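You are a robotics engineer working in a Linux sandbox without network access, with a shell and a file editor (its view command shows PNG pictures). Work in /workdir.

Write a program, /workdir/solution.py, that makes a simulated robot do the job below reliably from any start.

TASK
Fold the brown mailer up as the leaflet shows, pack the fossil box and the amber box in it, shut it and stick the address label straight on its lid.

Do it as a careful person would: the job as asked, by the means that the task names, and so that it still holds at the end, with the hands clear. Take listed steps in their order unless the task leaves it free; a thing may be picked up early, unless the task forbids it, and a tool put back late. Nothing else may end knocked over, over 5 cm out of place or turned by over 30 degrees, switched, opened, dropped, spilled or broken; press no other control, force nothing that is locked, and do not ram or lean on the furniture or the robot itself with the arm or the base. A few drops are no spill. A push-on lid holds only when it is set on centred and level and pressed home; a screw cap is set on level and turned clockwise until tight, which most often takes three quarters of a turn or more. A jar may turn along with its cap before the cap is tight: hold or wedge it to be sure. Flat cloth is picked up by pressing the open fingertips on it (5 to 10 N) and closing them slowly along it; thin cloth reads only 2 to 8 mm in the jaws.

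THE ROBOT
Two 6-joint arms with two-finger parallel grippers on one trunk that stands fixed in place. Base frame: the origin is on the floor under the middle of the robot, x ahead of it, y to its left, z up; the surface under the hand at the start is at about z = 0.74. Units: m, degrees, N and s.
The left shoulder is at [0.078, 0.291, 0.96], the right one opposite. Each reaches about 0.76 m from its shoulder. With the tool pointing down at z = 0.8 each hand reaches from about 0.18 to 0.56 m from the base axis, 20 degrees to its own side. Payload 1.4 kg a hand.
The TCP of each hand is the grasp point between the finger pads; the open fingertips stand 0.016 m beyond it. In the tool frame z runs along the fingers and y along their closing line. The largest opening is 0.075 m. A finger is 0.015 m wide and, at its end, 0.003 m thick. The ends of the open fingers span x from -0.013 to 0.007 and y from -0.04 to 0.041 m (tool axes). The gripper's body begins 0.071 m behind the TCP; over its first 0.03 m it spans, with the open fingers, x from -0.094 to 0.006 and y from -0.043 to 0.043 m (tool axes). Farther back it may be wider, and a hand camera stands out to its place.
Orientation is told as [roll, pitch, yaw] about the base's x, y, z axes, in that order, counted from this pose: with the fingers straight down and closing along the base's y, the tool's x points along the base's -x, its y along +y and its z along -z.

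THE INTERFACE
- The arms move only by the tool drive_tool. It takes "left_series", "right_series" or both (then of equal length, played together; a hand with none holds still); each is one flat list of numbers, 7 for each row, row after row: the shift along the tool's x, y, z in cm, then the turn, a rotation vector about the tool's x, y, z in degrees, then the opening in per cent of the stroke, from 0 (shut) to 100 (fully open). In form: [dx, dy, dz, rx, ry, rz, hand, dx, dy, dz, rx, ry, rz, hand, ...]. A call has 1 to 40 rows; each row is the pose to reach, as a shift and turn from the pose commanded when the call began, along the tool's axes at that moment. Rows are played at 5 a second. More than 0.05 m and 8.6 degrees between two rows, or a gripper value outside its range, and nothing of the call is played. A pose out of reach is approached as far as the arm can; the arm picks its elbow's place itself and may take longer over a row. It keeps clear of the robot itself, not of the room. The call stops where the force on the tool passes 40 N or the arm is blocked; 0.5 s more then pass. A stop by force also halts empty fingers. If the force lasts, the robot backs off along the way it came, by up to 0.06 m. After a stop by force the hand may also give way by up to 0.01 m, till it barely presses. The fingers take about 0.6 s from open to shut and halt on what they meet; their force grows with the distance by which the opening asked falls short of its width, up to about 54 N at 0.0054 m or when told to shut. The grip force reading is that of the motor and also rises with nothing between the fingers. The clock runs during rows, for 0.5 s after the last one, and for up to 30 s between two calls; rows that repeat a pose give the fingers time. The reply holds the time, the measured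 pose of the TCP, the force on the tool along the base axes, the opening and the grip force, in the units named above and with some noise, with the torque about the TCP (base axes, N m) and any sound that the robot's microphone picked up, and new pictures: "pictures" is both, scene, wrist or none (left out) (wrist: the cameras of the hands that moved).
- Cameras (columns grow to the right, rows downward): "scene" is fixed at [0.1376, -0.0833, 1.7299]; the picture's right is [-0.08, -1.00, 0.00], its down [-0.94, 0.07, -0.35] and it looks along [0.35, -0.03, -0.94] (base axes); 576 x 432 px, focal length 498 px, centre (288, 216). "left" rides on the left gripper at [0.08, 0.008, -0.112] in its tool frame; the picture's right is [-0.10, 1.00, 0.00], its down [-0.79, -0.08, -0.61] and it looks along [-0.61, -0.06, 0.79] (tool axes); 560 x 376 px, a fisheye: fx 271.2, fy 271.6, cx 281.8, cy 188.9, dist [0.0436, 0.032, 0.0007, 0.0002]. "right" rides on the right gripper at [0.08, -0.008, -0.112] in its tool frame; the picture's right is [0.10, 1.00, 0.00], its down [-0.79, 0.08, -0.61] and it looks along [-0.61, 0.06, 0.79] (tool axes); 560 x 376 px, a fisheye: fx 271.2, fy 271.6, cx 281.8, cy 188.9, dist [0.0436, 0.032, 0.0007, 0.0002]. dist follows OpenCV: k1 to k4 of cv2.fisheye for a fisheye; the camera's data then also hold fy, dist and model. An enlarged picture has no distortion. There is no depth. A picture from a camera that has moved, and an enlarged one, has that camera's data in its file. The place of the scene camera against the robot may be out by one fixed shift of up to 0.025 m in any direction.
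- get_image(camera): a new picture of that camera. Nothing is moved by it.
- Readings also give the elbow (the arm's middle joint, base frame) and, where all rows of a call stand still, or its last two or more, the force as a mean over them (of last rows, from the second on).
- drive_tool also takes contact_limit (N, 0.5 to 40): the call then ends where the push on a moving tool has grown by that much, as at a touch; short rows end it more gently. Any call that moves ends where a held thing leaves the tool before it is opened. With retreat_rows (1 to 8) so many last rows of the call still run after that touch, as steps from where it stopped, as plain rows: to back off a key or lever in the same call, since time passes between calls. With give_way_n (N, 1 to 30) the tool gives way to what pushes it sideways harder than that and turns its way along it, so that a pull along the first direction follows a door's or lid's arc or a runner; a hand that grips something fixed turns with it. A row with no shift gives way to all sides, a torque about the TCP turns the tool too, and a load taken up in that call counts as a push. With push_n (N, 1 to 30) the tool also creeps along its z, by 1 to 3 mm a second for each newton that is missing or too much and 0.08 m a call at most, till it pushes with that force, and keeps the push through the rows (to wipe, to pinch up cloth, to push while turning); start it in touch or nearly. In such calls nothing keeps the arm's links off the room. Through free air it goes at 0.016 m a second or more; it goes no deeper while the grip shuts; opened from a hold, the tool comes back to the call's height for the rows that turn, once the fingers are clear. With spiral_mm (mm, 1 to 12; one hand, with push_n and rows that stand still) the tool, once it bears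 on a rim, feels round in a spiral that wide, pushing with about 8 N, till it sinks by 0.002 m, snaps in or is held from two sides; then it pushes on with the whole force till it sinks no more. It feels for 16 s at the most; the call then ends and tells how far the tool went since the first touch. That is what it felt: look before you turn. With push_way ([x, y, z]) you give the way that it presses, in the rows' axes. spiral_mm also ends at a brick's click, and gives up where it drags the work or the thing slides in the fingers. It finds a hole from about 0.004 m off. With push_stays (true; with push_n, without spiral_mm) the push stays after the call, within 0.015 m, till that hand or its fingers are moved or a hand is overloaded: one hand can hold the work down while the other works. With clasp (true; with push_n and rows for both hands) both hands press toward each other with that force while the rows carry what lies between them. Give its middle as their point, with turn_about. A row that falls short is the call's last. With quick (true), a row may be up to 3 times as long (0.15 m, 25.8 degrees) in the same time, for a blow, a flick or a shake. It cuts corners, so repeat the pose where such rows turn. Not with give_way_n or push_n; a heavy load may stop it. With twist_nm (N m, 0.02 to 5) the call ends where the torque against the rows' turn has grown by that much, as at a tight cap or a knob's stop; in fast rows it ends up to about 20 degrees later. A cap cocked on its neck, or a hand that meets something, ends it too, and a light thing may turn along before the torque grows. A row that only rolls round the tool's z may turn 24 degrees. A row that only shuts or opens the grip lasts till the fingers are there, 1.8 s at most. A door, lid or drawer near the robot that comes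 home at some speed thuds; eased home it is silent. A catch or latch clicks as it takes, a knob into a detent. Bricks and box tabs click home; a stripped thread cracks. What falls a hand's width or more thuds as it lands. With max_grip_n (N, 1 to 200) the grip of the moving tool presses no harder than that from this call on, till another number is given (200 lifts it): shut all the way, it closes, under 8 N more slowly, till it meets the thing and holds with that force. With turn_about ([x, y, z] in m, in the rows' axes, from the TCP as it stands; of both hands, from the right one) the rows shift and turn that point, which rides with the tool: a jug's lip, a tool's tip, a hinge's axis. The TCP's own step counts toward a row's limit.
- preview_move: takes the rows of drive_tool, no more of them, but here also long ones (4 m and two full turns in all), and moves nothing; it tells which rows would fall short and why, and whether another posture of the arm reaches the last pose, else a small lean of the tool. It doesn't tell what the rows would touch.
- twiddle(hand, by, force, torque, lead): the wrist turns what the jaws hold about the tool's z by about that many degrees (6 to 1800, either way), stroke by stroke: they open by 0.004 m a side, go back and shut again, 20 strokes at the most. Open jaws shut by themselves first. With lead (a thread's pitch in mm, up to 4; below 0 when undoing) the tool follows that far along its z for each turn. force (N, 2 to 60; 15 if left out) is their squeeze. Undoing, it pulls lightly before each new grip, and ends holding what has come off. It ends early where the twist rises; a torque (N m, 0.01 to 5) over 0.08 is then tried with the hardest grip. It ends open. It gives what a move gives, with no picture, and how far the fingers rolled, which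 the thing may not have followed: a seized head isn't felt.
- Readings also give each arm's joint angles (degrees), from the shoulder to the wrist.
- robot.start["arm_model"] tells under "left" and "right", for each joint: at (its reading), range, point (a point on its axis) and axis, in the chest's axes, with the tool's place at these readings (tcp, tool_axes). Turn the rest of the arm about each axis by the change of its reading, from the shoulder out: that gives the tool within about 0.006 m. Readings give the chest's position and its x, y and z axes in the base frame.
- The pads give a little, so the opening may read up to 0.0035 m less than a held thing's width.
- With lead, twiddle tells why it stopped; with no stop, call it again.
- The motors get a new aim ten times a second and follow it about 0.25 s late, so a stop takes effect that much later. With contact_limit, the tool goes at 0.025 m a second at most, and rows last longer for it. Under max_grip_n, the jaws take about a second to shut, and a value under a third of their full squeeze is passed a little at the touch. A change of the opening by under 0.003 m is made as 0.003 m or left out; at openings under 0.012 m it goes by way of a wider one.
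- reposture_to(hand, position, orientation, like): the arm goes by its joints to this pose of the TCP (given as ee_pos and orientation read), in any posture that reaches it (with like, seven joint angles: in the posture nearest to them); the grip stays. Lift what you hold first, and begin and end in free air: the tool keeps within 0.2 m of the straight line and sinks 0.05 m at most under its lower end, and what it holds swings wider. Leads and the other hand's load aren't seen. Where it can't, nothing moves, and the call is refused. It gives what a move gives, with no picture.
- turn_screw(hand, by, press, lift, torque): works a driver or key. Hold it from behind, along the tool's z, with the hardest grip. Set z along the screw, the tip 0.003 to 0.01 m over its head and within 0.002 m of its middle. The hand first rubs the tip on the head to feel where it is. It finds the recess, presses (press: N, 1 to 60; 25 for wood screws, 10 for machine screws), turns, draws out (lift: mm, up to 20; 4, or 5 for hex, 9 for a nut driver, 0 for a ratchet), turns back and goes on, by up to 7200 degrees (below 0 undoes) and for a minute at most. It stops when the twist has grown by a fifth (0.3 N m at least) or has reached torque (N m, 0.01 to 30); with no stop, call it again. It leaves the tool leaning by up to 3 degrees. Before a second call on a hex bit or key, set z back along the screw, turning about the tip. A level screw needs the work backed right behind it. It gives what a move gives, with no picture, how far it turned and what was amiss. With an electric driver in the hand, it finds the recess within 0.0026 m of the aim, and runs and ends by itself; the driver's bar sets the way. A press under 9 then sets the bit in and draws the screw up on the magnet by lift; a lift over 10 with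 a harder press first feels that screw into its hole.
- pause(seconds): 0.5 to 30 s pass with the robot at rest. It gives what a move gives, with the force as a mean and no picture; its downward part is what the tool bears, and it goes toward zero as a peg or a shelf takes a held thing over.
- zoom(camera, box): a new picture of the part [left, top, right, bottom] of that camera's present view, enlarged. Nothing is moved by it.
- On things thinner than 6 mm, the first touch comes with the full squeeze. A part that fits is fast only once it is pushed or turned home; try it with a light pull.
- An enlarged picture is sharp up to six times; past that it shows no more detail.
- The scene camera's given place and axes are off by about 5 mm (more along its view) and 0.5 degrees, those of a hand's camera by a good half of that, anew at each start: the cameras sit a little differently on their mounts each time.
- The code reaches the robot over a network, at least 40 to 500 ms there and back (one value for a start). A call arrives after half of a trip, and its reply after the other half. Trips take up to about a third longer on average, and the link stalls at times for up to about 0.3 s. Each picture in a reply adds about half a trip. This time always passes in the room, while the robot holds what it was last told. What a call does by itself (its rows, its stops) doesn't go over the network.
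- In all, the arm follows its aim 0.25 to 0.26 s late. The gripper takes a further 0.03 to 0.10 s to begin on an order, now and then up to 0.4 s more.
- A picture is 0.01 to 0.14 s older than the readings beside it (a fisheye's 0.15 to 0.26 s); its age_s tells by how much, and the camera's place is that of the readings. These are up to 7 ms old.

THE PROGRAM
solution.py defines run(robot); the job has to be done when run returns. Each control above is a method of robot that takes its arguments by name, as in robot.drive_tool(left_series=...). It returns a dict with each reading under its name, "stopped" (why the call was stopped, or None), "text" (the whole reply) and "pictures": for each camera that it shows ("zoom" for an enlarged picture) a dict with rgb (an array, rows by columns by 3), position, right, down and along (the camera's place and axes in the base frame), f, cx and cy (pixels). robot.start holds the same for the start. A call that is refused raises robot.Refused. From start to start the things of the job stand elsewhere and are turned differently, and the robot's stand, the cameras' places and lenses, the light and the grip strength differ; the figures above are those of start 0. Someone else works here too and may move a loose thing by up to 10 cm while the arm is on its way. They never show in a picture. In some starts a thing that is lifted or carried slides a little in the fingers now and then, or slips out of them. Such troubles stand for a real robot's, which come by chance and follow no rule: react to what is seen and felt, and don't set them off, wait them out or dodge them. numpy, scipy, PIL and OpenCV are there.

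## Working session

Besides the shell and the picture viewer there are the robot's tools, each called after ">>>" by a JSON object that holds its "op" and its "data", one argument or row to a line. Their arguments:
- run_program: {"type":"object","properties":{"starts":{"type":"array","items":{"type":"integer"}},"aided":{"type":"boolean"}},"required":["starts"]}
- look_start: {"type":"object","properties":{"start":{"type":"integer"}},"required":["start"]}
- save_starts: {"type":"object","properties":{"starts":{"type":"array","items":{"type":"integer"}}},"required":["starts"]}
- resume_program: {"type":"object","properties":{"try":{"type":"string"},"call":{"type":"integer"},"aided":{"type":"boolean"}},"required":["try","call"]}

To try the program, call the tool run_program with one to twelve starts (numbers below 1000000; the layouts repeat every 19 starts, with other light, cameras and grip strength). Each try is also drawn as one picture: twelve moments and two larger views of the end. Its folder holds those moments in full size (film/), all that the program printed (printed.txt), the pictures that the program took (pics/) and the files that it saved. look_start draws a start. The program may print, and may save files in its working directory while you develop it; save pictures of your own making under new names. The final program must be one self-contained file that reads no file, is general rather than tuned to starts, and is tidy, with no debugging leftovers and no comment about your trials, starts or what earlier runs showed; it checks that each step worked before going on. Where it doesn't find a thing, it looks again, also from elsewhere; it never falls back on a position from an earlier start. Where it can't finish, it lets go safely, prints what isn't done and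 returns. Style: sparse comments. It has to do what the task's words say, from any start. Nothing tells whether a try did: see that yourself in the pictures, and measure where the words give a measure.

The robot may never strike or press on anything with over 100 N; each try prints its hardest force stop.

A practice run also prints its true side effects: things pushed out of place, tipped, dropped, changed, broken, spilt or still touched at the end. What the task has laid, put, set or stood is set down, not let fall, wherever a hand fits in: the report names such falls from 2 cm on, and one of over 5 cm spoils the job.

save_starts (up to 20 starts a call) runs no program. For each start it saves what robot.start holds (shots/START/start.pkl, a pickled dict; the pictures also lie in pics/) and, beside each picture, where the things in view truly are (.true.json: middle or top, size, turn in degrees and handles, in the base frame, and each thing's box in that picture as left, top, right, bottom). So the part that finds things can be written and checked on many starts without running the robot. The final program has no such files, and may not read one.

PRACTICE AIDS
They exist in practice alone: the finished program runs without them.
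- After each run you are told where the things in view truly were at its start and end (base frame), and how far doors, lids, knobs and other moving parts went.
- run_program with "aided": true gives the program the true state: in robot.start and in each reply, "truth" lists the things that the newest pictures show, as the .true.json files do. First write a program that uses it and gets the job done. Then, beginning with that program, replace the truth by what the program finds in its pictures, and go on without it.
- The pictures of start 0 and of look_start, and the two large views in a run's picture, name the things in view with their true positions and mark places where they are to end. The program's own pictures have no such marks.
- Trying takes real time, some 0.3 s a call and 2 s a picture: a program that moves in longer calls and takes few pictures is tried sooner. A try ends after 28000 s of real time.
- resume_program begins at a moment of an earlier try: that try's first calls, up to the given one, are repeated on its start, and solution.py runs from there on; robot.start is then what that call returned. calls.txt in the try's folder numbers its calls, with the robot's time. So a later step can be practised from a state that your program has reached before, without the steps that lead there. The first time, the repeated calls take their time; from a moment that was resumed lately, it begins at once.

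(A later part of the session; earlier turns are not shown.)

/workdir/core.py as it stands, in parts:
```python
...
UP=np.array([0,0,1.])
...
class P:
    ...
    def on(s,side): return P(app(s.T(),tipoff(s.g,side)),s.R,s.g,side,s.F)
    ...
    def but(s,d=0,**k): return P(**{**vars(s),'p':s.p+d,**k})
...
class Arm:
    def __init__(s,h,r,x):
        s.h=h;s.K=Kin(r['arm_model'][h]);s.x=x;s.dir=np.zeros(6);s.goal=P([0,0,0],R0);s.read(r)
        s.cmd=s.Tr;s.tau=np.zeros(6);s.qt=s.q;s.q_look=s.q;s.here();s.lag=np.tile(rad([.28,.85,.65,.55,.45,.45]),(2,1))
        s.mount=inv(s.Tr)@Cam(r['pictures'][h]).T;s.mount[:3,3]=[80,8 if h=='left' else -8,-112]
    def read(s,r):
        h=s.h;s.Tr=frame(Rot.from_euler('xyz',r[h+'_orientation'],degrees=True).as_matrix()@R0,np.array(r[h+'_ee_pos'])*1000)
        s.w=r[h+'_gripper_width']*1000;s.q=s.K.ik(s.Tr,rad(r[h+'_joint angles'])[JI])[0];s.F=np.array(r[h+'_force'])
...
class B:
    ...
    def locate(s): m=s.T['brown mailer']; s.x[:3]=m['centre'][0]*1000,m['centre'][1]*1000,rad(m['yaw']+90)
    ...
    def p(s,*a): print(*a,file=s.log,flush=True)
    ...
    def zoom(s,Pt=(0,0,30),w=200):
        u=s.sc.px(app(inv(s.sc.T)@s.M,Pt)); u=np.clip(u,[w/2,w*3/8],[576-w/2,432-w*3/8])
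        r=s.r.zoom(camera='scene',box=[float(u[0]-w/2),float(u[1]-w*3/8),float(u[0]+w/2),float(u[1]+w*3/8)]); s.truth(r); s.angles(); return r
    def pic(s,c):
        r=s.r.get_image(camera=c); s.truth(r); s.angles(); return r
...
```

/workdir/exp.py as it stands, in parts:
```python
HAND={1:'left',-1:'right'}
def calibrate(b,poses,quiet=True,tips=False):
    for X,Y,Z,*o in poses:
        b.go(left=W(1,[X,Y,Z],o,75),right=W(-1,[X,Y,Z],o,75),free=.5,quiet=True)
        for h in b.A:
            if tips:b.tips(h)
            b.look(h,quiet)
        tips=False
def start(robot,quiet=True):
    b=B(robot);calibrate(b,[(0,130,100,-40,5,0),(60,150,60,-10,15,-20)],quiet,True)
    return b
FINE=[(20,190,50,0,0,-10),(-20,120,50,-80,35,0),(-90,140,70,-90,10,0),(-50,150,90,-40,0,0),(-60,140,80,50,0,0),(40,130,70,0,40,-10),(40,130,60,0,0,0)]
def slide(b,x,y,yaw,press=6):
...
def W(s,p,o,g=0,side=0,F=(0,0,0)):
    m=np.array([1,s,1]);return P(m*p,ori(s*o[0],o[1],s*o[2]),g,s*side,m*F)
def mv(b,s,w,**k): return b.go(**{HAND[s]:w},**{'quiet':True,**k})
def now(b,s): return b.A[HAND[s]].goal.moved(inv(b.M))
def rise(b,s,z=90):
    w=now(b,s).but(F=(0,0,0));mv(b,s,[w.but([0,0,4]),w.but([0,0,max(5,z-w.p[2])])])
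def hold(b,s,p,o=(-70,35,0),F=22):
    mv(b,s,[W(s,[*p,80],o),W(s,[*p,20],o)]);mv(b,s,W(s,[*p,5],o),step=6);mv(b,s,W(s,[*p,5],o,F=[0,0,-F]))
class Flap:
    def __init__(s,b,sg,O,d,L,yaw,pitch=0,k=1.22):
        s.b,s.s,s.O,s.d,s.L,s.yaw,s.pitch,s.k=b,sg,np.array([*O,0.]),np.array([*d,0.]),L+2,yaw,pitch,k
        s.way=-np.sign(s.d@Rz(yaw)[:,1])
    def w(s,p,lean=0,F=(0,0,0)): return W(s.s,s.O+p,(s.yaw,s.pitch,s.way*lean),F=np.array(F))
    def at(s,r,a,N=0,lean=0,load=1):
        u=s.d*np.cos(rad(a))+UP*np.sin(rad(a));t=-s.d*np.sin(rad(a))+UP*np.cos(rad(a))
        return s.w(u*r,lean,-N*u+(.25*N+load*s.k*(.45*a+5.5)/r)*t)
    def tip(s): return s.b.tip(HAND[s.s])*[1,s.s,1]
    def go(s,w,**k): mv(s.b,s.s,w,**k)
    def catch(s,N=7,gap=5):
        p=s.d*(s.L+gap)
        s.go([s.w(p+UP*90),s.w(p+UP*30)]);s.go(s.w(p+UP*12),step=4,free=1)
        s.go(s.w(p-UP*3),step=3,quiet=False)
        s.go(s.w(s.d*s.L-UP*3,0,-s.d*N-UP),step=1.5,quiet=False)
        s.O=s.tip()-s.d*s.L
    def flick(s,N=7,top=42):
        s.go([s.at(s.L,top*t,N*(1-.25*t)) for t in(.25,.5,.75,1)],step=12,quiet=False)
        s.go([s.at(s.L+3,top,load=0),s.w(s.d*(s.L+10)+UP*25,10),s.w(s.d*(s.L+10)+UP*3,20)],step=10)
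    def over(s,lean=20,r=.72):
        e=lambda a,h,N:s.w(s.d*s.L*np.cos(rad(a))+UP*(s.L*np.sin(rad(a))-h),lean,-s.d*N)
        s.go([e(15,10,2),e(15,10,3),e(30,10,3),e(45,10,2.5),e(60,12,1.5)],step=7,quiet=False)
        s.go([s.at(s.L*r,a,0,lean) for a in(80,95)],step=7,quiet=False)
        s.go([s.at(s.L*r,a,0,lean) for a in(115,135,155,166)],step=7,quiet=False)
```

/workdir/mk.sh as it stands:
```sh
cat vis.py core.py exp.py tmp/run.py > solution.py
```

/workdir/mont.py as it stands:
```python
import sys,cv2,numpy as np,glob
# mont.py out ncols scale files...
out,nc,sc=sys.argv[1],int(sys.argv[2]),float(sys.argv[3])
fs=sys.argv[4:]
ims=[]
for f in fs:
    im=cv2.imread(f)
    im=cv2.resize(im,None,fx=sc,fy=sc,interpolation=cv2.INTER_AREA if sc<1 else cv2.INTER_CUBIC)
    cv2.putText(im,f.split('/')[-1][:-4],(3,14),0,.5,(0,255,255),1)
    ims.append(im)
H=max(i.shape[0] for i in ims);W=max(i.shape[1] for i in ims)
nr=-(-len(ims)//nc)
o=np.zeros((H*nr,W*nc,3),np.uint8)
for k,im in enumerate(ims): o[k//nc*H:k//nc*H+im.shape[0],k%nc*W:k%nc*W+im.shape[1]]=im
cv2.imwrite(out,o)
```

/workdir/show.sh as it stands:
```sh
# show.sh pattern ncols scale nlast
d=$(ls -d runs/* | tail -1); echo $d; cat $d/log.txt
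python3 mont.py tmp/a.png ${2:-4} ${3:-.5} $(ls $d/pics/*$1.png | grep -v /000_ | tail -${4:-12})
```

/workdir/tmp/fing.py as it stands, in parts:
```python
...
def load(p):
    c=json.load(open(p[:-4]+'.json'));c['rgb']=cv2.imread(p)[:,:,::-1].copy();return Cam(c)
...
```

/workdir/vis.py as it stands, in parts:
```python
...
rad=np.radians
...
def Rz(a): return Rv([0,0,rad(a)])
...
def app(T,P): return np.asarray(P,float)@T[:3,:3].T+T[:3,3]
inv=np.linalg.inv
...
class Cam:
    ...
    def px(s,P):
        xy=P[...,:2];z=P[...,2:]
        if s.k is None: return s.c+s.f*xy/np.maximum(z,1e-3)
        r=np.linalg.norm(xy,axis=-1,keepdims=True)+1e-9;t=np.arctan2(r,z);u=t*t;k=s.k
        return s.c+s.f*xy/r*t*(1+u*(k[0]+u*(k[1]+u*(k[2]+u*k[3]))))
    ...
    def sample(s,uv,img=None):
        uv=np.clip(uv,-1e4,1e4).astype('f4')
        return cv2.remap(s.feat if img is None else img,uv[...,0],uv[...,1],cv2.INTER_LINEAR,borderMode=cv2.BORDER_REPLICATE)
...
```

```bash
cd /workdir && bash show.sh zoom 3 .6 5
```

```text
runs/023_start15
mount left [  76.4    8.3 -110.2] 0.0 0.461005
mount right [  74.    -7.7 -106.6] 0.29 0.42556223
slide {'left': array([ 3.5,  1.1, -0. ]), 'right': array([ 2.2,  0.3, -0. ])} [-27.4  -1.2  -1.6] [-19.4  -1.6  -1.3]
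slide {'left': array([ 4., -0., -0.]), 'right': array([ 3.9,  1.1, -0. ])} [-7.3  4.9 -1.2] [-16.2  -4.2  -1.5]
slide {'left': array([ 2.8, -0.6, -0. ]), 'right': array([ 3.4,  1.8, -0. ])} [ 6.5  3.4 -1.5] [ 1.4 -4.  -0.7]
slide {'left': array([ 3. , -0.7, -0. ]), 'right': array([ 3.2,  2.4, -0. ])} [-3.9  0.9 -1.8] [-0.1 -3.7 -1.1]
slide {'left': array([ 3.2, -0.8, -0. ]), 'right': array([ 3. ,  2.5, -0. ])} [-3.8  1.  -1.7] [-0.4 -1.9 -1. ]
slide {'left': array([ 3.3, -0.9, -0. ]), 'right': array([ 2.9,  2.7, -0. ])} [-3.7  1.  -1.7] [-0.3 -1.8 -1. ]
[448.   -0.3] [0.9]
   t 20.4 [0.434, -0.005, 0.742] -86.0 0 {}
slide {'left': array([-1.2,  0.5, -0. ]), 'right': array([-2. ,  0.5, -0. ])} [ 9.6 -3.3  0.5] [17.2 -2.5  2. ]
slide {'left': array([-2. ,  0.7, -0. ]), 'right': array([-2.8,  0.6, -0. ])} [ 8.1 -1.9  0.7] [11.1  1.6  2.4]
slide {'left': array([-2.4,  0.8, -0. ]), 'right': array([-3.1,  0.5, -0. ])} [ 5.9 -1.8  0.4] [7.2 1.7 2.1]
slide {'left': array([-2.6,  0.9, -0. ]), 'right': array([-2.7,  0.5, -0. ])} [ 4.4 -1.4  0.6] [1.8 2.  2. ]
   t 29.8 [0.414, -0.002, 0.742] -89.0 0 {}
look left 53 282 moved [ 0.6 -0.2  1.2] M [414.  -2.] [1.]
look right 56 269 moved [0.9 0.6 0.5] M [414.  -2.] [1.]
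look left 60 174 moved [-1.5  1.4 -0.4] M [414.  -2.] [1.]
look right 47 170 moved [ 0.4 -0.2 -0.8] M [414.  -2.] [1.]
look left 86 337 moved [0.9 1.1 0.4] M [414.  -2.] [1.]
look right 65 351 moved [ 0.7 -0.8 -0.4] M [414.  -2.] [1.]
look left 85 372 moved [1.1 0.3 0.2] M [414.  -2.] [1.]
look right 91 372 moved [1.2 0.1 0.2] M [414.  -2.] [1.]
look left 72 205 moved [ 0.8 -0.5  0.5] M [414.  -2.] [1.]
look right 33 191 moved [-0.   0.6  0.1] M [414.  -2.] [1.]
look left 38 153 moved [ 0.3 -0.3  0.3] M [414.  -2.] [1.]
look right 31 149 moved [-0.9  1.1 -0.3] M [414.  -2.] [1.]
look left 59 240 moved [0.7 0.1 0.5] M [414.  -2.] [1.]
look right 98 239 moved [0.2 2.4 0.4] M [414.  -2.] [1.]
 l t 71.7 want [-119.6   55.    -3. ] err [-2.5  1.2  6.3] rot [ 0.3  0.5 -0. ] F [ 1.3 -1.7 -6.6] w 0.0
 l t 73.1 want [-114.6   55.    -3. ] err [19.7  0.3  5.9] rot [ 0.1 -4.1  0.6] F [ 6.5 -1.3 -2.4] w 0.0
look failed left
 l t 75.6 want [-79.3  55.3  43.4] err [50.1 -8.2 11.9] rot [ -1.9 -10.6   1.2] F [-1.5  1.4  3.3] w 0.0
   t 78.0 [0.428, 0.0, 0.741] -98.0 0 {}
 l t 81.3 want [-64.6  55.3  43.3] err [10.7 -1.8  4.1] rot [-0.9 -2.3  0.2] F [-0.1 -0.   0.3] w 0.0
 l t 83.1 want [-30.5  55.3  46.3] err [26.5 -4.8 11.8] rot [-1.8 -5.9  0.6] F [0.1 0.3 0.6] w 0.0
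 l t 86.0 want [ 8.1 55.3 13.4] err [-1.1  8.8 -7.1] rot [1.4 0.4 0.5] F [ 0.5 -0.6 -3.6] w 0.0
 l t 89.4 want [ 8.1 55.3 13.4] err [-0.6  6.4 -6.3] rot [1.3 0.3 0.1] F [-1.1 -0.3 -7.1] w 0.0
   t 89.4 [0.428, 0.0, 0.741] -98.0 0 {}
   t 92.9 [0.428, 0.0, 0.741] -98.0 0 {}
```

View /workdir/tmp/a.png

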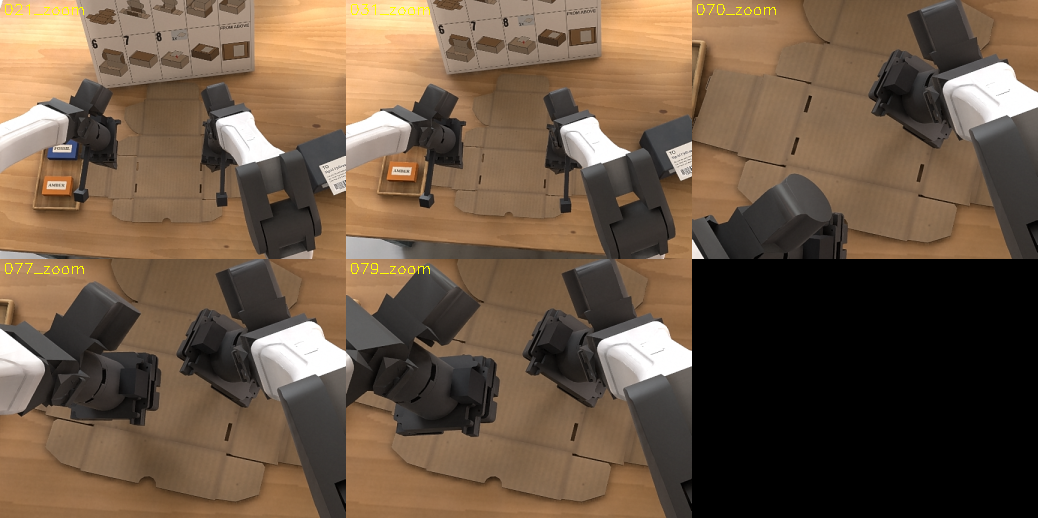

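```bash
cd /workdir
cat > tmp/top.py <<'E'
import sys,pickle,json
sys.path.insert(0,'/workdir')
from vis import *
ims=[]
for k in range(19):
    s=pickle.load(open(f'shots/{k}/start.pkl','rb'));c=Cam(s['pictures']['scene'])
    X,Y=np.meshgrid(np.arange(900,0,-4.),np.arange(560,-560,-4.),indexing='ij')
    im=c.sample(c.px(app(inv(c.T),np.dstack([X,Y,X*0+740]))),c.rgb)[:,:,::-1].copy()
    for x in(200,400,600): cv2.line(im,(0,(900-x)//4),(6,(900-x)//4),(0,0,255),1)
    cv2.circle(im,(140,125),3,(0,0,255),-1);cv2.putText(im,str(k),(4,18),0,.6,(0,255,255),2);ims.append(im)
ims.append(ims[0]*0)
cv2.imwrite('tmp/a.png',np.vstack([np.hstack(ims[i:i+5]) for i in range(0,20,5)]))
E
python3 tmp/top.py
```

```text
(no output)
```

View /workdir/tmp/a.png

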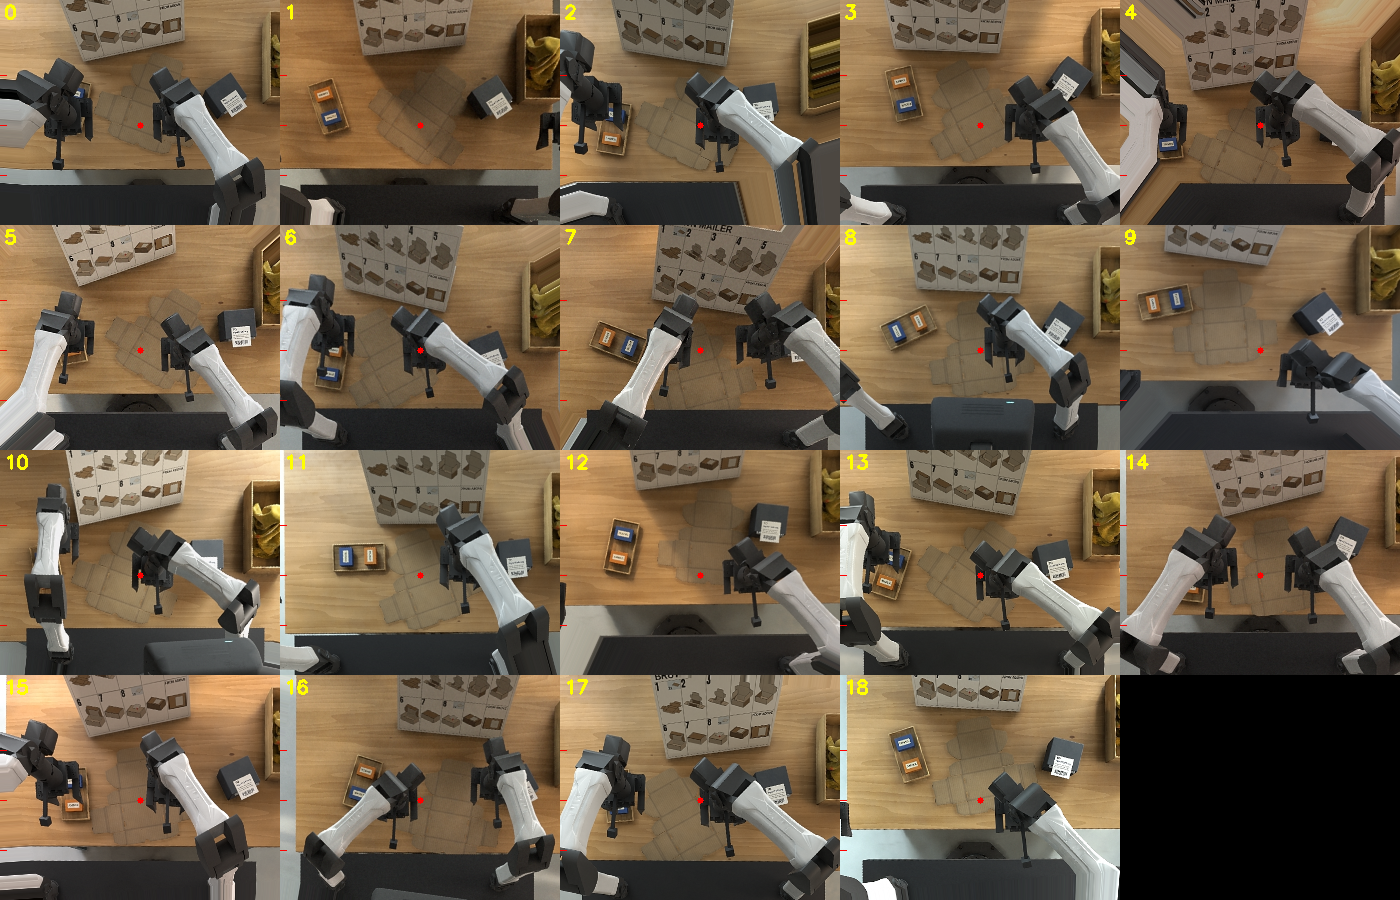

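```bash
cd /workdir
python3 - <<'E'
s=open('exp.py').read()
a=s.index('def hold');e=s.index('class Flap')
s=s[:a]+'''def hold(b,s,p,o=(-90,42,0),F=26,g=70):
    mv(b,s,[W(s,[*p,80],o,g),W(s,[*p,20],o,g)]);mv(b,s,W(s,[*p,5],o,g),step=6);mv(b,s,W(s,[*p,5],o,g,F=[0,0,-F]))
def relocate(b,*a):
    b.zoom(*a);b.locate();b.P[:3]=0;b.P[:,:3]=0;b.P[:3,:3]=np.diag([.3,.3,rad(.3)])**2
'''+s[e:]
s=s.replace("def over(s,lean=20,r=.72):","def over(s,lean=20,r=.72,pitch=None):")
s=s.replace("        s.go([s.at(s.L*r,a,0,lean) for a in(80,95)]","        s.pitch=pitch or s.pitch\n        s.go([s.at(s.L*r,a,0,lean) for a in(80,95)]")
s=s.replace("-s.d*N)\n        s.go([e(15","-s.d*N*(.6+.4*s.k/1.22))\n        s.go([e(15")
open('exp.py','w').write(s)
E
cat > tmp/run.py <<'E'
def run(robot):
    b=start(robot);slide(b,412,-30,0);relocate(b,(100,0,0),400)
    calibrate(b,FINE[:5])
    mv(b,1,W(1,(-60,140,100),(-60,10,0)))
    hold(b,-1,(47,25))
    f=Flap(b,1,(-54,35),(-1,0),58.6,-90,20,3.7);f.catch(8);f.flick(8);b.zoom();f.over(10,pitch=42)
    mv(b,1,now(b,1).but(F=[0,0,-10]),hold=10,quiet=False);b.zoom()
    f.go([f.at(45,a,0,10,0) for a in(150,120,90,75)]+[f.at(70,70,0,0,0),f.at(100,80,0,0,0)]);b.zoom()
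E
bash mk.sh
```

```text
(no output)
```

>>> {"op": "run_program", "data": {
  "starts": [15],
  "aided": true
}}

```text
start 15: the program ran to its end; ended at 81 s after 50 calls; force stops 0; side effects: swap box is still touched; swap box back is still touched; picture: runs/024_start15/film.png
truly, at the start (base frame, m): brown mailer middle [0.359, -0.015, 0.741], turned -81.0 degrees; fossil box middle [0.484, 0.263, 0.753], turned -87.0 degrees; brown mailer inside top [0.363, -0.015, 0.743], turned -81.0 degrees; amber box middle [0.388, 0.258, 0.753], turned -87.0 degrees; address label middle [0.444, -0.408, 0.815], turned -64.0 degrees; brown mailer right front ear middle [0.295, -0.133, 0.741], turned to -0.0 degrees (shut 90.0, open 0.0); brown mailer left inner wall middle [0.33, 0.163, 0.741], turned to 0.0 degrees (shut 90.0, open 0.0); brown mailer right outer wall middle [0.378, -0.129, 0.741], turned to -0.0 degrees (shut 90.0, open 0.0); brown mailer left wall top middle [0.335, 0.131, 0.741], turned to 0.0 degrees (shut 90.0, open 0.0); brown mailer right wall top middle [0.383, -0.162, 0.741], turned to 0.0 degrees (shut 90.0, open 0.0); brown mailer left outer wall middle [0.341, 0.099, 0.741], turned to -0.0 degrees (shut 90.0, open 0.0); brown mailer front wall middle [0.277, -0.028, 0.741], turned to 0.0 degrees (shut 90.0, open 0.0); brown mailer right inner wall middle [0.388, -0.194, 0.741], turned to 0.0 degrees (shut 90.0, open 0.0); swap tray middle [0.436, 0.26, 0.746], turned -87.0 degrees; brown mailer left back ear middle [0.423, 0.103, 0.741], turned to 0.0 degrees (shut 90.0, open 0.0); brown mailer right back ear middle [0.457, -0.107, 0.741], turned to 0.0 degrees (shut 90.0, open 0.0)
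truly, at the end (base frame, m): brown mailer middle [0.413, -0.028, 0.742], turned -89.0 degrees; fossil box middle [0.484, 0.263, 0.753], turned -87.0 degrees; brown mailer inside top [0.417, -0.028, 0.743], turned -89.0 degrees; amber box middle [0.388, 0.258, 0.753], turned -87.0 degrees; address label middle [0.444, -0.408, 0.815], turned -64.0 degrees; brown mailer back wall middle [0.496, -0.027, 0.741], turned to -0.0 degrees (shut 90.0, open 0.0); brown mailer right back ear middle [0.497, -0.133, 0.742], turned to 0.1 degrees (shut 90.0, open 0.0); brown mailer right outer wall middle [0.415, -0.144, 0.742], turned to 0.0 degrees (shut 90.0, open 0.0); brown mailer right wall top middle [0.415, -0.177, 0.742], turned to 0.1 degrees (shut 90.0, open 0.0); brown mailer front wall middle [0.33, -0.03, 0.742], turned to 0.2 degrees (shut 90.0, open 0.0); brown mailer lid middle [0.578, -0.026, 0.741], turned to 0.0 degrees (shut 90.0, open 0.0); brown mailer left front ear middle [0.329, 0.076, 0.742], turned to 0.0 degrees (shut 90.0, open 0.0); brown mailer right lid wing middle [0.58, -0.122, 0.742], turned to 0.1 degrees (shut 90.0, open 0.0); brown mailer right front ear middle [0.333, -0.136, 0.742], turned to 0.0 degrees (shut 90.0, open 0.0); brown mailer right inner wall middle [0.416, -0.209, 0.742], turned to -0.0 degrees (shut 90.0, open 0.0); brown mailer left back ear middle [0.493, 0.079, 0.742], turned to 0.1 degrees (shut 90.0, open 0.0)
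truly, parts that move: brown mailer right front ear turns from 90 (shut) to 0 (open) degrees: -0 at the start, -0 to -0 on the way, 0 at the end; brown mailer left inner wall turns from 90 (shut) to 0 (open) degrees: 0 at the start, 0 to 0 on the way, -0 at the end; brown mailer right outer wall turns from 90 (shut) to 0 (open) degrees: -0 at the start, -0 to -0 on the way, 0 at the end; brown mailer left wall top turns from 90 (shut) to 0 (open) degrees: 0 at the start, 0 to 0.1 on the way, 0.1 at the end; brown mailer right wall top turns from 90 (shut) to 0 (open) degrees: 0 at the start, 0 to 0.1 on the way, 0.1 at the end; brown mailer left outer wall turns from 90 (shut) to 0 (open) degrees: -0 at the start, -0 to -0 on the way, 0 at the end; brown mailer front wall turns from 90 (shut) to 0 (open) degrees: 0 at the start, 0 to 0.2 on the way, 0.2 at the end; brown mailer right inner wall turns from 90 (shut) to 0 (open) degrees: 0 at the start, 0 to 0 on the way, -0 at the end
```

```bash
cd /workdir && bash show.sh zoom 3 .6 3 | grep -v '^slide\|^mount'
```

```text
runs/024_start15
   t 19.1 [0.409, -0.03, 0.742] -88.0 0 {}
 l t 59.6 want [-119.6   35.    -3. ] err [-2.5 -0.5  6.5] rot [ 0.1  0.2 -0.3] F [ 1.2 -1.4 -5.2] w 0.0
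 l t 61.1 want [-114.6   35.    -3. ] err [ 3.8 -1.3  6.7] rot [ 0.5 -1.4  0.3] F [ 8.2 -1.2 -5.3] w 0.0
 l t 63.2 want [-95.3  33.7  44.2] err [40.  -7.7  8.4] rot [-1.9 -8.4  1.5] F [-0.3  1.1  1.9] w 0.0
   t 65.6 [0.413, -0.028, 0.742] -89.0 0 {}
 l t 68.9 want [-80.5  33.7  44.2] err [18.7 -6.   9.9] rot [-1.1 -3.9  0.7] F [ 0.2  0.1 -0.7] w 0.0
 l t 70.7 want [-46.4  33.7  47.2] err [26.5 -1.7 14.9] rot [-1.  -5.7  2. ] F [ 0.8 -0.4 -1. ] w 0.0
 l t 73.6 want [-7.9 33.7 14.2] err [ 1.5 13.2 -6.4] rot [ 2.8 -0.1  1.4] F [ 1.2 -2.4 -6.7] w 0.0
 l t 77.0 want [-7.9 33.7 14.2] err [ 1.6 11.1 -5.4] rot [ 2.3 -0.4  1.3] F [ -0.4  -2.1 -10.1] w 0.0
   t 77.0 [0.413, -0.028, 0.741] -89.0 0 {}
   t 80.5 [0.413, -0.028, 0.742] -89.0 0 {}
```

View /workdir/tmp/a.png

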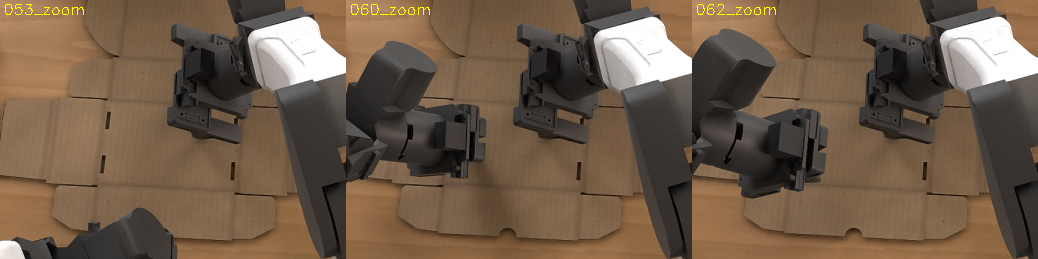

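```bash
cd /workdir && cat > tmp/run.py <<'E'
def run(robot):
    b=start(robot);slide(b,405,-30,0);relocate(b,(100,0,0),400)
    calibrate(b,FINE[:4])
    mv(b,1,W(1,(-60,140,100),(-60,10,0)))
    hold(b,-1,(47,25),F=30)
    for pitch,lean,g in((20,0,0),(0,0,0),(0,8,40),(20,8,40)):
        b.p('---',pitch,lean,g);L=114.6 if g==0 else 112.6
        w=lambda x,z,F=(0,0,0):W(1,(x,45,z),(-90,pitch,lean),g,-1 if g else 0,F)
        mv(b,1,[w(-L-5,40),w(-L-5,20)]);mv(b,1,w(-L-5,12),step=4,free=1)
        mv(b,1,w(-L-5,-2),step=3,quiet=False);mv(b,1,w(-L,-2,(6,0,-1)),step=1.5,quiet=False)
        robot.zoom(camera='left',box=[220,110,340,200]);x,_,z=b.tip('left')
        for dz in(3,8):
            mv(b,1,w(x,z+dz,(6,0,.5)),step=8,quiet=False);b.pic('left')
        mv(b,1,[w(x-3,z+8),w(x-10,z+8)]);b.locate()
E
bash mk.sh
```

```text
(no output)
```

>>> {"op": "run_program", "data": {
  "starts": [15],
  "aided": true
}}

```text
start 15: the program ran to its end; ended at 84 s after 72 calls; force stops 0; side effects: swap box is still touched; swap box back is still touched; picture: runs/025_start15/film.png
truly, at the start (base frame, m): brown mailer middle [0.359, -0.015, 0.741], turned -81.0 degrees; fossil box middle [0.484, 0.263, 0.753], turned -87.0 degrees; brown mailer inside top [0.363, -0.015, 0.743], turned -81.0 degrees; amber box middle [0.388, 0.258, 0.753], turned -87.0 degrees; address label middle [0.444, -0.408, 0.815], turned -64.0 degrees; brown mailer right front ear middle [0.295, -0.133, 0.741], turned to -0.0 degrees (shut 90.0, open 0.0); brown mailer left inner wall middle [0.33, 0.163, 0.741], turned to 0.0 degrees (shut 90.0, open 0.0); brown mailer right outer wall middle [0.378, -0.129, 0.741], turned to -0.0 degrees (shut 90.0, open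 0.0); brown mailer left wall top middle [0.335, 0.131, 0.741], turned to 0.0 degrees (shut 90.0, open 0.0); brown mailer right wall top middle [0.383, -0.162, 0.741], turned to 0.0 degrees (shut 90.0, open 0.0); brown mailer left outer wall middle [0.341, 0.099, 0.741], turned to -0.0 degrees (shut 90.0, open 0.0); brown mailer front wall middle [0.277, -0.028, 0.741], turned to 0.0 degrees (shut 90.0, open 0.0); brown mailer right inner wall middle [0.388, -0.194, 0.741], turned to 0.0 degrees (shut 90.0, open 0.0); swap tray middle [0.436, 0.26, 0.746], turned -87.0 degrees; brown mailer left back ear middle [0.423, 0.103, 0.741], turned to 0.0 degrees (shut 90.0, open 0.0); brown mailer right back ear middle [0.457, -0.107, 0.741], turned to 0.0 degrees (shut 90.0, open 0.0)
truly, at the end (base frame, m): brown mailer middle [0.398, -0.026, 0.741], turned -87.0 degrees; fossil box middle [0.484, 0.263, 0.753], turned -87.0 degrees; brown mailer inside top [0.402, -0.026, 0.743], turned -87.0 degrees; amber box middle [0.388, 0.258, 0.753], turned -87.0 degrees; address label middle [0.444, -0.408, 0.815], turned -64.0 degrees; brown mailer back wall middle [0.482, -0.022, 0.741], turned to -0.0 degrees (shut 90.0, open 0.0); brown mailer left front ear middle [0.311, 0.075, 0.742], turned to 0.0 degrees (shut 90.0, open 0.0); brown mailer front wall middle [0.315, -0.031, 0.742], turned to 0.8 degrees (shut 90.0, open 0.0); brown mailer right back ear middle [0.486, -0.128, 0.742], turned to 0.0 degrees (shut 90.0, open 0.0); brown mailer right outer wall middle [0.405, -0.142, 0.742], turned to 0.0 degrees (shut 90.0, open 0.0); brown mailer right wall top middle [0.406, -0.174, 0.742], turned to 0.1 degrees (shut 90.0, open 0.0); brown mailer left outer wall middle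 [0.392, 0.089, 0.742], turned to 0.0 degrees (shut 90.0, open 0.0); brown mailer lid middle [0.564, -0.017, 0.741], turned to 0.0 degrees (shut 90.0, open 0.0); brown mailer right lid wing middle [0.569, -0.113, 0.742], turned to 0.0 degrees (shut 90.0, open 0.0); brown mailer left wall top middle [0.39, 0.122, 0.742], turned to 0.1 degrees (shut 90.0, open 0.0); brown mailer right front ear middle [0.322, -0.137, 0.742], turned to 0.0 degrees (shut 90.0, open 0.0)
truly, parts that move: brown mailer right front ear turns from 90 (shut) to 0 (open) degrees: -0 at the start, -0 to -0 on the way, 0 at the end; brown mailer left inner wall turns from 90 (shut) to 0 (open) degrees: 0 at the start, 0 to 0 on the way, -0 at the end; brown mailer right outer wall turns from 90 (shut) to 0 (open) degrees: -0 at the start, -0 to -0 on the way, 0 at the end; brown mailer left wall top turns from 90 (shut) to 0 (open) degrees: 0 at the start, 0 to 0.1 on the way, 0.1 at the end; brown mailer right wall top turns from 90 (shut) to 0 (open) degrees: 0 at the start, 0 to 0.1 on the way, 0.1 at the end; brown mailer left outer wall turns from 90 (shut) to 0 (open) degrees: -0 at the start, -0 to -0 on the way, 0 at the end; brown mailer front wall turns from 90 (shut) to 0 (open) degrees: 0 at the start, 0 to 6.4 on the way, 0.8 at the end; brown mailer right inner wall turns from 90 (shut) to 0 (open) degrees: 0 at the start, 0 to 0 on the way, -0 at the end
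```

```bash
cd /workdir && bash show.sh zoom 4 .6 4 | grep -v '^slide\|^mount'
```

```text
runs/025_start15
   t 18.4 [0.396, -0.028, 0.742] -87.0 0 {}
--- 20 0 0
 l t 47.6 want [-119.6   45.    -2. ] err [-0.2 -0.   5. ] rot [-0.2  0.2 -0.2] F [ 0.6 -1.3 -4.4] w 0.0
 l t 49.0 want [-114.6   45.    -2. ] err [ 3.5 -1.   5.6] rot [ 0.  -1.2  0.3] F [ 6.1 -1.2 -5. ] w 0.0
 l t 50.4 want [-111.1   45.     6.6] err [29.  -7.3 11.8] rot [-1.6 -6.1  1.8] F [ 2.3 -0.7 -1.4] w 0.0
   t 50.4 [0.398, -0.027, 0.742] -87.0 0 {'front wall': 1.2}
 l t 51.4 want [-111.1   45.    11.6] err [ 38.  -13.3  13.2] rot [-2.7 -8.   1.6] F [0.2 1.  2. ] w 0.0
   t 51.4 [0.398, -0.027, 0.742] -87.0 0 {'front wall': 1.2}
--- 0 0 0
 l t 58.2 want [-119.6   45.    -2. ] err [-2.2 -0.2  3.7] rot [-0.1  0.2 -0.1] F [ 0.6  0.  -2.1] w 0.0
 l t 59.6 want [-114.6   45.    -2. ] err [ 2.5 -2.4  3.4] rot [ 0.1 -1.2 -0.1] F [ 5.9  0.1 -2.6] w 0.0
 l t 60.7 want [-112.1   45.     4.4] err [ 0.4 -1.5 -1.9] rot [ 0.2 -0.6 -0.2] F [5.9 0.2 1.6] w 0.0
   t 60.7 [0.398, -0.026, 0.742] -87.0 0 {'front wall': 2.4}
 l t 61.7 want [-112.1   45.     9.4] err [ 0.8 -1.8 -3.3] rot [ 0.2 -0.6 -0.2] F [5.7 0.3 2.3] w 0.0
   t 61.7 [0.398, -0.026, 0.742] -87.0 0 {'front wall': 5.7}
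--- 0 8 40
 l t 68.1 want [-117.6   45.    -2. ] err [ 0.1 -0.2  4. ] rot [ 0.1 -0.1 -0.3] F [ 0.4 -0.1 -2.2] w 39.5
 l t 69.7 want [-112.6   45.    -2. ] err [ 3.2 -0.6  3.8] rot [ 0.4 -1.  -0.2] F [ 5.7 -0.1 -2.8] w 40.2
 l t 70.7 want [-109.4   45.     4.8] err [ 0.4  0.4 -1.4] rot [ 0.5 -0.4 -0.2] F [ 5.8 -0.   1.3] w 40.2
   t 70.7 [0.398, -0.026, 0.742] -87.0 0 {'front wall': 2.4}
 l t 71.7 want [-109.4   45.     9.8] err [ 0.7  0.3 -1.5] rot [ 0.5 -0.3 -0.2] F [ 5.7 -0.   1.4] w 40.2
   t 71.7 [0.398, -0.026, 0.742] -87.0 0 {'front wall': 6.4}
--- 20 8 40
 l t 78.5 want [-117.6   45.    -2. ] err [-1.3  1.1  5.2] rot [-0.1  0.1 -0.1] F [ 1.1 -1.7 -5.4] w 39.5
 l t 79.9 want [-112.6   45.    -2. ] err [1.7 0.  4.3] rot [ 0.4 -0.8  0.2] F [ 6.4 -1.2 -4.6] w 40.2
 l t 81.0 want [-110.9   45.     5.3] err [ 0.5  0.6 -2.3] rot [ 0.2 -0.1  0.2] F [5.5 0.5 2.5] w 40.0
   t 81.0 [0.398, -0.026, 0.741] -87.0 0 {'front wall': 0.7}
 l t 82.0 want [-110.9   45.    10.3] err [ 0.5  0.9 -1.6] rot [ 0.1 -0.2  0.2] F [5.7 0.2 1.7] w 40.0
   t 82.0 [0.398, -0.026, 0.742] -87.0 0 {'front wall': 6.1}
```

View /workdir/tmp/a.png

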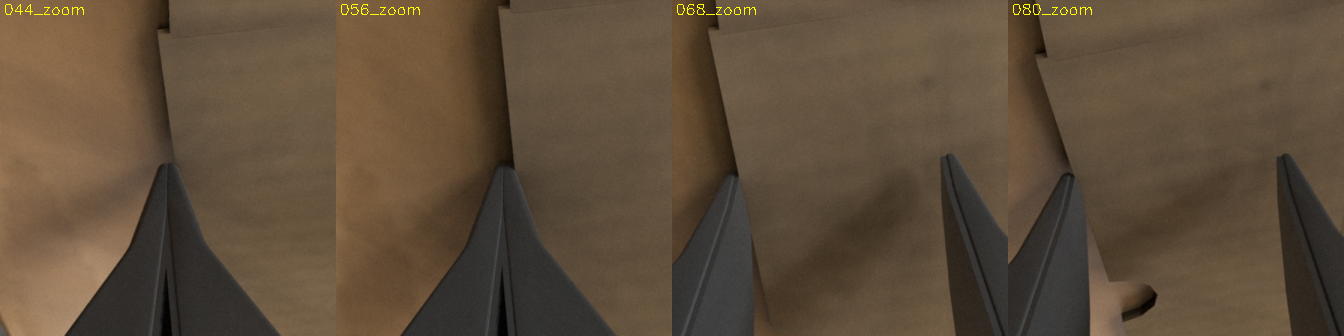

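```bash
cd /workdir
python3 - <<'E'
s=open('exp.py').read()
s=s[:s.index('class Flap')]+'''class Flap:
    def __init__(s,b,sg,O,d,L,yaw,pitch=0,k=1.22):
        s.b,s.s,s.O,s.d,s.L,s.yaw,s.pitch,s.k=b,sg,np.array([*O,0.]),np.array([*d,0.]),L,yaw,pitch,k
        s.way=-np.sign(s.d@Rz(yaw)[:,1]);s.g=30
    def w(s,p,lean=10,F=(0,0,0)): return W(s.s,s.O+p,(s.yaw,s.pitch,s.way*lean),s.g,-s.way,np.array(F))
    def at(s,r,a,N=0,lean=10,load=1):
        u=s.d*np.cos(rad(a))+UP*np.sin(rad(a));t=-s.d*np.sin(rad(a))+UP*np.cos(rad(a))
        return s.w(u*r,lean,-N*u+(.25*N+load*s.k*(.45*a+5.5)/r)*t)
    def tip(s): return s.b.tip(HAND[s.s])*[1,s.s,1]
    def go(s,w,**k): mv(s.b,s.s,w,**k)
    def flick(s,N=7,gap=5,top=42):
        p=s.d*(s.L+gap)
        s.go([s.w(p+UP*90),s.w(p+UP*30)]);s.go(s.w(p+UP*12),step=4,free=1)
        s.go(s.w(p-UP*2),step=3)
        s.go(s.w(s.d*s.L-UP*2,10,-s.d*N-UP),step=1.5,quiet=False)
        s.O=s.tip()-s.d*s.L
        s.go([s.at(s.L,top*t,N*(1-.25*t)) for t in(.25,.5,.75,1)],step=12,quiet=False)
        s.go([s.at(s.L+3,top,load=0),s.w(s.d*(s.L+10)+UP*30)],step=10);s.g=0
    def under(s,lean=20,pitch=None):
        s.go(s.w(s.d*(s.L+10)+UP*3,lean),step=10)
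        e=lambda a,h,N:s.w(s.d*(s.L*np.cos(rad(a))+2)+UP*(s.L*np.sin(rad(a))-h),lean,-s.d*N*(.6+.4*s.k/1.22))
        path=[e(15,10,2),e(15,10,3),e(30,10,3),e(45,10,2.5)];s.pitch=pitch or s.pitch
        s.go(path+[e(60,12,1.5),s.at(s.L*.72,75,0,lean)],step=7,quiet=False)
    def flat(s,F,lean=20):
        s.go([s.at(s.L*.75,a,0,lean) for a in(95,115,135,155,166)],step=7,quiet=False)
        s.go(now(s.b,s.s).but(F=[0,0,-F]),hold=10,quiet=False)
        s.go([s.at(s.L*.75,a,0,lean,0) for a in(150,120,90,75)]+[s.at(s.L+12,65,0,10,0),s.at(s.L+45,70,0,10,0)])
def park(b,*S):
    S=S or(1,-1)
    for s in S:rise(b,s,110)
    b.go(**{HAND[s]:W(s,(-30,190,120),(-30,10,0),30) for s in S},quiet=True)
def back_ear(b,s):
    hold(b,-s,(77,30),g=75)
    f=Flap(b,s,(74,82.4),(0,1),49.8,0);f.flick();f.under();f.flat(5);park(b)
def front_wall(b):
    hold(b,-1,(47,25),F=30)
    f=Flap(b,1,(-54,40),(-1,0),58.6,-90,5,3.7);f.flick(7);f.under(10,40);f.flat(10,10);park(b)
def front_ear(b,s):
    hold(b,-s,(10,125),(-90,30,0),15)
    w=lambda a,z,g,k=0:W(s,(-54+33*np.sin(rad(a)),82.4+33*np.cos(rad(a)),z),(min(90-a,76),0,0),g)
    mv(b,s,[w(0,110,40),w(0,70,40)]);mv(b,s,w(0,36,40),step=8,free=1);mv(b,s,w(0,36,0),max_grip_n=15,hold=3,quiet=False)
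    mv(b,s,[w(a,36,0) for a in range(15,166,15)],hold=5,quiet=False);b.zoom()
    mv(b,s,[w(a,36,0) for a in(135,110,88)]);mv(b,s,[w(88,36,20),w(88,36,20),w(88,90,20)]);park(b)
def ear_grip(s,a,g=0,F=(0,0,0),h=38,d=35):
    c,n=np.cos(rad(a)),np.sin(rad(a))
    return W(s,(54+h*c-d*n,82.4,1.4+h*n+d*c),(0,a/2,0),g,F=F)
def back_wall(b,s):
    hold(b,-s,(0,125),(-90,30,0),20)
    w=ear_grip(s,0,40);mv(b,s,[w.but(UP*70),w.but(UP*30)]);mv(b,s,w,step=8,free=1);mv(b,s,w.but(g=0),max_grip_n=20,hold=3,quiet=False)
    path=[]
    for a in range(10,91,10):
        u=np.array([np.cos(rad(a+43)),0,np.sin(rad(a+43))]);path.append(ear_grip(s,a,F=-3*u+3.7*(.45*a+5.5)/52*np.array([-u[2],0,u[0]])))
    mv(b,s,path,step=5,quiet=False);mv(b,s,ear_grip(s,90,F=(0,0,-15)),max_grip_n=50,quiet=False);rise(b,-s)
def roll(b,s):
    f=Flap(b,s,(-5,148),(0,1),59.2,0,5);f.flick(5);f.under(20,32);b.zoom()
    u=lambda a:np.array([0,np.cos(rad(a)),np.sin(rad(a))])
    def at(al,ph,r=38,back=0):
        p=np.array([-5,85.6,1.4])+59.1*u(al)+6.8*u(al+ph/2)+r*u(al+ph)+2*u(al+ph-90)
        Fn=2.44*(.225*ph+5.5)/r;Ft=(2.44*(.45*al+5.5)-Fn*(r+59*np.cos(rad(ph))+5))/(59*max(np.sin(rad(ph)),.5))
        F=Fn*u(al+ph+90)+Ft*u(al+ph);lean=15*min(1,(180-ph)/60)
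        g=(87.5-p[1])/np.cos(rad(lean))
        if back:F=np.array([0,-5,(Fn*u(al+ph+90))[2]])
        return W(s,p,(0,32,-lean),g+(0 if back else 8) if al>70 else 0,-1,F)
    for path in([(10,70),(30,65),(50,65),(65,65)],[(80,70),(90,80),(91,95)],[(91,110,38,1),(91,125,38,1),(91,140,38,1)],[(91,155,38,1),(91,170,38,1)]):
        mv(b,s,[at(*k) for k in path],step=5,quiet=False);b.pic(HAND[s])
    w=at(91,180,38,1);mv(b,s,w.but(g=0).on(0).but(p=w.on(0).p),max_grip_n=20,hold=3,quiet=False);b.pic(HAND[s])
    w=w.on(0).but(g=25,F=(0,0,0));mv(b,s,[w,w,w.but(UP*70)],step=10);park(b,s);b.zoom()
'''
s=s.replace("    M0=b.M","    M0=b.M")
open('exp.py','w').write(s)
E
cat > tmp/run.py <<'E'
def run(robot):
    b=start(robot);slide(b,410,-30,-1);relocate(b,(100,0,0),400)
    calibrate(b,FINE[:6])
    for s in(1,-1):back_ear(b,s)
    relocate(b);front_wall(b);relocate(b)
    for s in(1,-1):front_ear(b,s);relocate(b)
    back_wall(b,1);b.zoom();roll(b,-1)
E
bash mk.sh
```

```text
(no output)
```

>>> {"op": "run_program", "data": {
  "starts": [15],
  "aided": true
}}

```text
start 15: the program crashed; ended at 95 s after 55 calls; force stops 0; side effects: swap box is still touched; swap box back is still touched; swap box lid is still touched; picture: runs/026_start15/film.png
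truly, at the start (base frame, m): brown mailer middle [0.359, -0.015, 0.741], turned -81.0 degrees; fossil box middle [0.484, 0.263, 0.753], turned -87.0 degrees; brown mailer inside top [0.363, -0.015, 0.743], turned -81.0 degrees; amber box middle [0.388, 0.258, 0.753], turned -87.0 degrees; address label middle [0.444, -0.408, 0.815], turned -64.0 degrees; brown mailer right front ear middle [0.295, -0.133, 0.741], turned to -0.0 degrees (shut 90.0, open 0.0); brown mailer left inner wall middle [0.33, 0.163, 0.741], turned to 0.0 degrees (shut 90.0, open 0.0); brown mailer right outer wall middle [0.378, -0.129, 0.741], turned to -0.0 degrees (shut 90.0, open 0.0); brown mailer left wall top middle [0.335, 0.131, 0.741], turned to 0.0 degrees (shut 90.0, open 0.0); brown mailer right wall top middle [0.383, -0.162, 0.741], turned to 0.0 degrees (shut 90.0, open 0.0); brown mailer left outer wall middle [0.341, 0.099, 0.741], turned to -0.0 degrees (shut 90.0, open 0.0); brown mailer front wall middle [0.277, -0.028, 0.741], turned to 0.0 degrees (shut 90.0, open 0.0); brown mailer right inner wall middle [0.388, -0.194, 0.741], turned to 0.0 degrees (shut 90.0, open 0.0); swap tray middle [0.436, 0.26, 0.746], turned -87.0 degrees; brown mailer left back ear middle [0.423, 0.103, 0.741], turned to 0.0 degrees (shut 90.0, open 0.0); brown mailer right back ear middle [0.457, -0.107, 0.741], turned to 0.0 degrees (shut 90.0, open 0.0)
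truly, at the end (base frame, m): brown mailer middle [0.408, -0.03, 0.741], turned -90.0 degrees; fossil box middle [0.484, 0.263, 0.753], turned -87.0 degrees; brown mailer inside top [0.412, -0.03, 0.743], turned -90.0 degrees; amber box middle [0.388, 0.258, 0.753], turned -87.0 degrees; address label middle [0.444, -0.408, 0.815], turned -64.0 degrees; brown mailer left back ear middle [0.49, 0.048, 0.765], turned to 99.3 degrees (shut 90.0, open 0.0); brown mailer back wall middle [0.491, -0.03, 0.741], turned to -0.0 degrees (shut 90.0, open 0.0); brown mailer lid middle [0.573, -0.03, 0.742], turned to 0.0 degrees (shut 90.0, open 0.0); brown mailer left outer wall middle [0.408, 0.085, 0.742], turned to 0.0 degrees (shut 90.0, open 0.0); brown mailer left lid wing middle [0.574, 0.066, 0.742], turned to 0.1 degrees (shut 90.0, open 0.0); brown mailer left wall top middle [0.408, 0.118, 0.742], turned to 0.1 degrees (shut 90.0, open 0.0); brown mailer right inner wall middle [0.407, -0.211, 0.742], turned to -0.0 degrees (shut 90.0, open 0.0); brown mailer right wall top middle [0.407, -0.178, 0.742], turned to 0.1 degrees (shut 90.0, open 0.0); brown mailer right back ear middle [0.489, -0.136, 0.742], turned to 0.1 degrees (shut 90.0, open 0.0); brown mailer right outer wall middle [0.407, -0.146, 0.742], turned to 0.0 degrees (shut 90.0, open 0.0); brown mailer left inner wall middle [0.408, 0.15, 0.742], turned to 0.0 degrees (shut 90.0, open 0.0)
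truly, parts that move: brown mailer right front ear turns from 90 (shut) to 0 (open) degrees: -0 at the start, -0 to -0 on the way, 0 at the end; brown mailer left inner wall turns from 90 (shut) to 0 (open) degrees: 0 at the start, 0 to 0 on the way, 0 at the end; brown mailer right outer wall turns from 90 (shut) to 0 (open) degrees: -0 at the start, -0 to -0 on the way, 0 at the end; brown mailer left wall top turns from 90 (shut) to 0 (open) degrees: 0 at the start, 0 to 0.1 on the way, 0.1 at the end; brown mailer right wall top turns from 90 (shut) to 0 (open) degrees: 0 at the start, 0 to 0.1 on the way, 0.1 at the end; brown mailer left outer wall turns from 90 (shut) to 0 (open) degrees: -0 at the start, -0 to -0 on the way, 0 at the end; brown mailer front wall turns from 90 (shut) to 0 (open) degrees: 0 at the start, 0 to 0 on the way, 0 at the end; brown mailer right inner wall turns from 90 (shut) to 0 (open) degrees: 0 at the start, 0 to 0 on the way, -0 at the end
Traceback (most recent call last):
  File "solution.py", line 422, in run
    for s in(1,-1):back_ear(b,s)
                   ~~~~~~~~^^^^^
  File "solution.py", line 384, in back_ear
    hold(b,-s,(77,30),g=75)
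    ~~~~^^^^^^^^^^^^^^^^^^^
  File "solution.py", line 349, in hold
    mv(b,s,[W(s,[*p,80],o,g),W(s,[*p,20],o,g)]);mv(b,s,W(s,[*p,5],o,g),step=6);mv(b,s,W(s,[*p,5],o,g,F=[0,0,-F]))
                                                                               ~~^^^^^^^^^^^^^^^^^^^^^^^^^^^^^^^^
  File "solution.py", line 344, in mv
    def mv(b,s,w,**k): return b.go(**{HAND[s]:w},**{'quiet':True,**k})
                              ~~~~^^^^^^^^^^^^^^^^^^^^^^^^^^^^^^^^^^^^
  File "solution.py", line 296, in go
    if s.last['stopped'] or 'out of reach' in s.last['text']: raise RuntimeError(str(ex))
                                                              ^^^^^^^^^^^^^^^^^^^^^^^^^^^
RuntimeError: ['stopped in row 13 (left hand): the arm was blocked (hand on something outside); the commanded pose is now the measured one']
```

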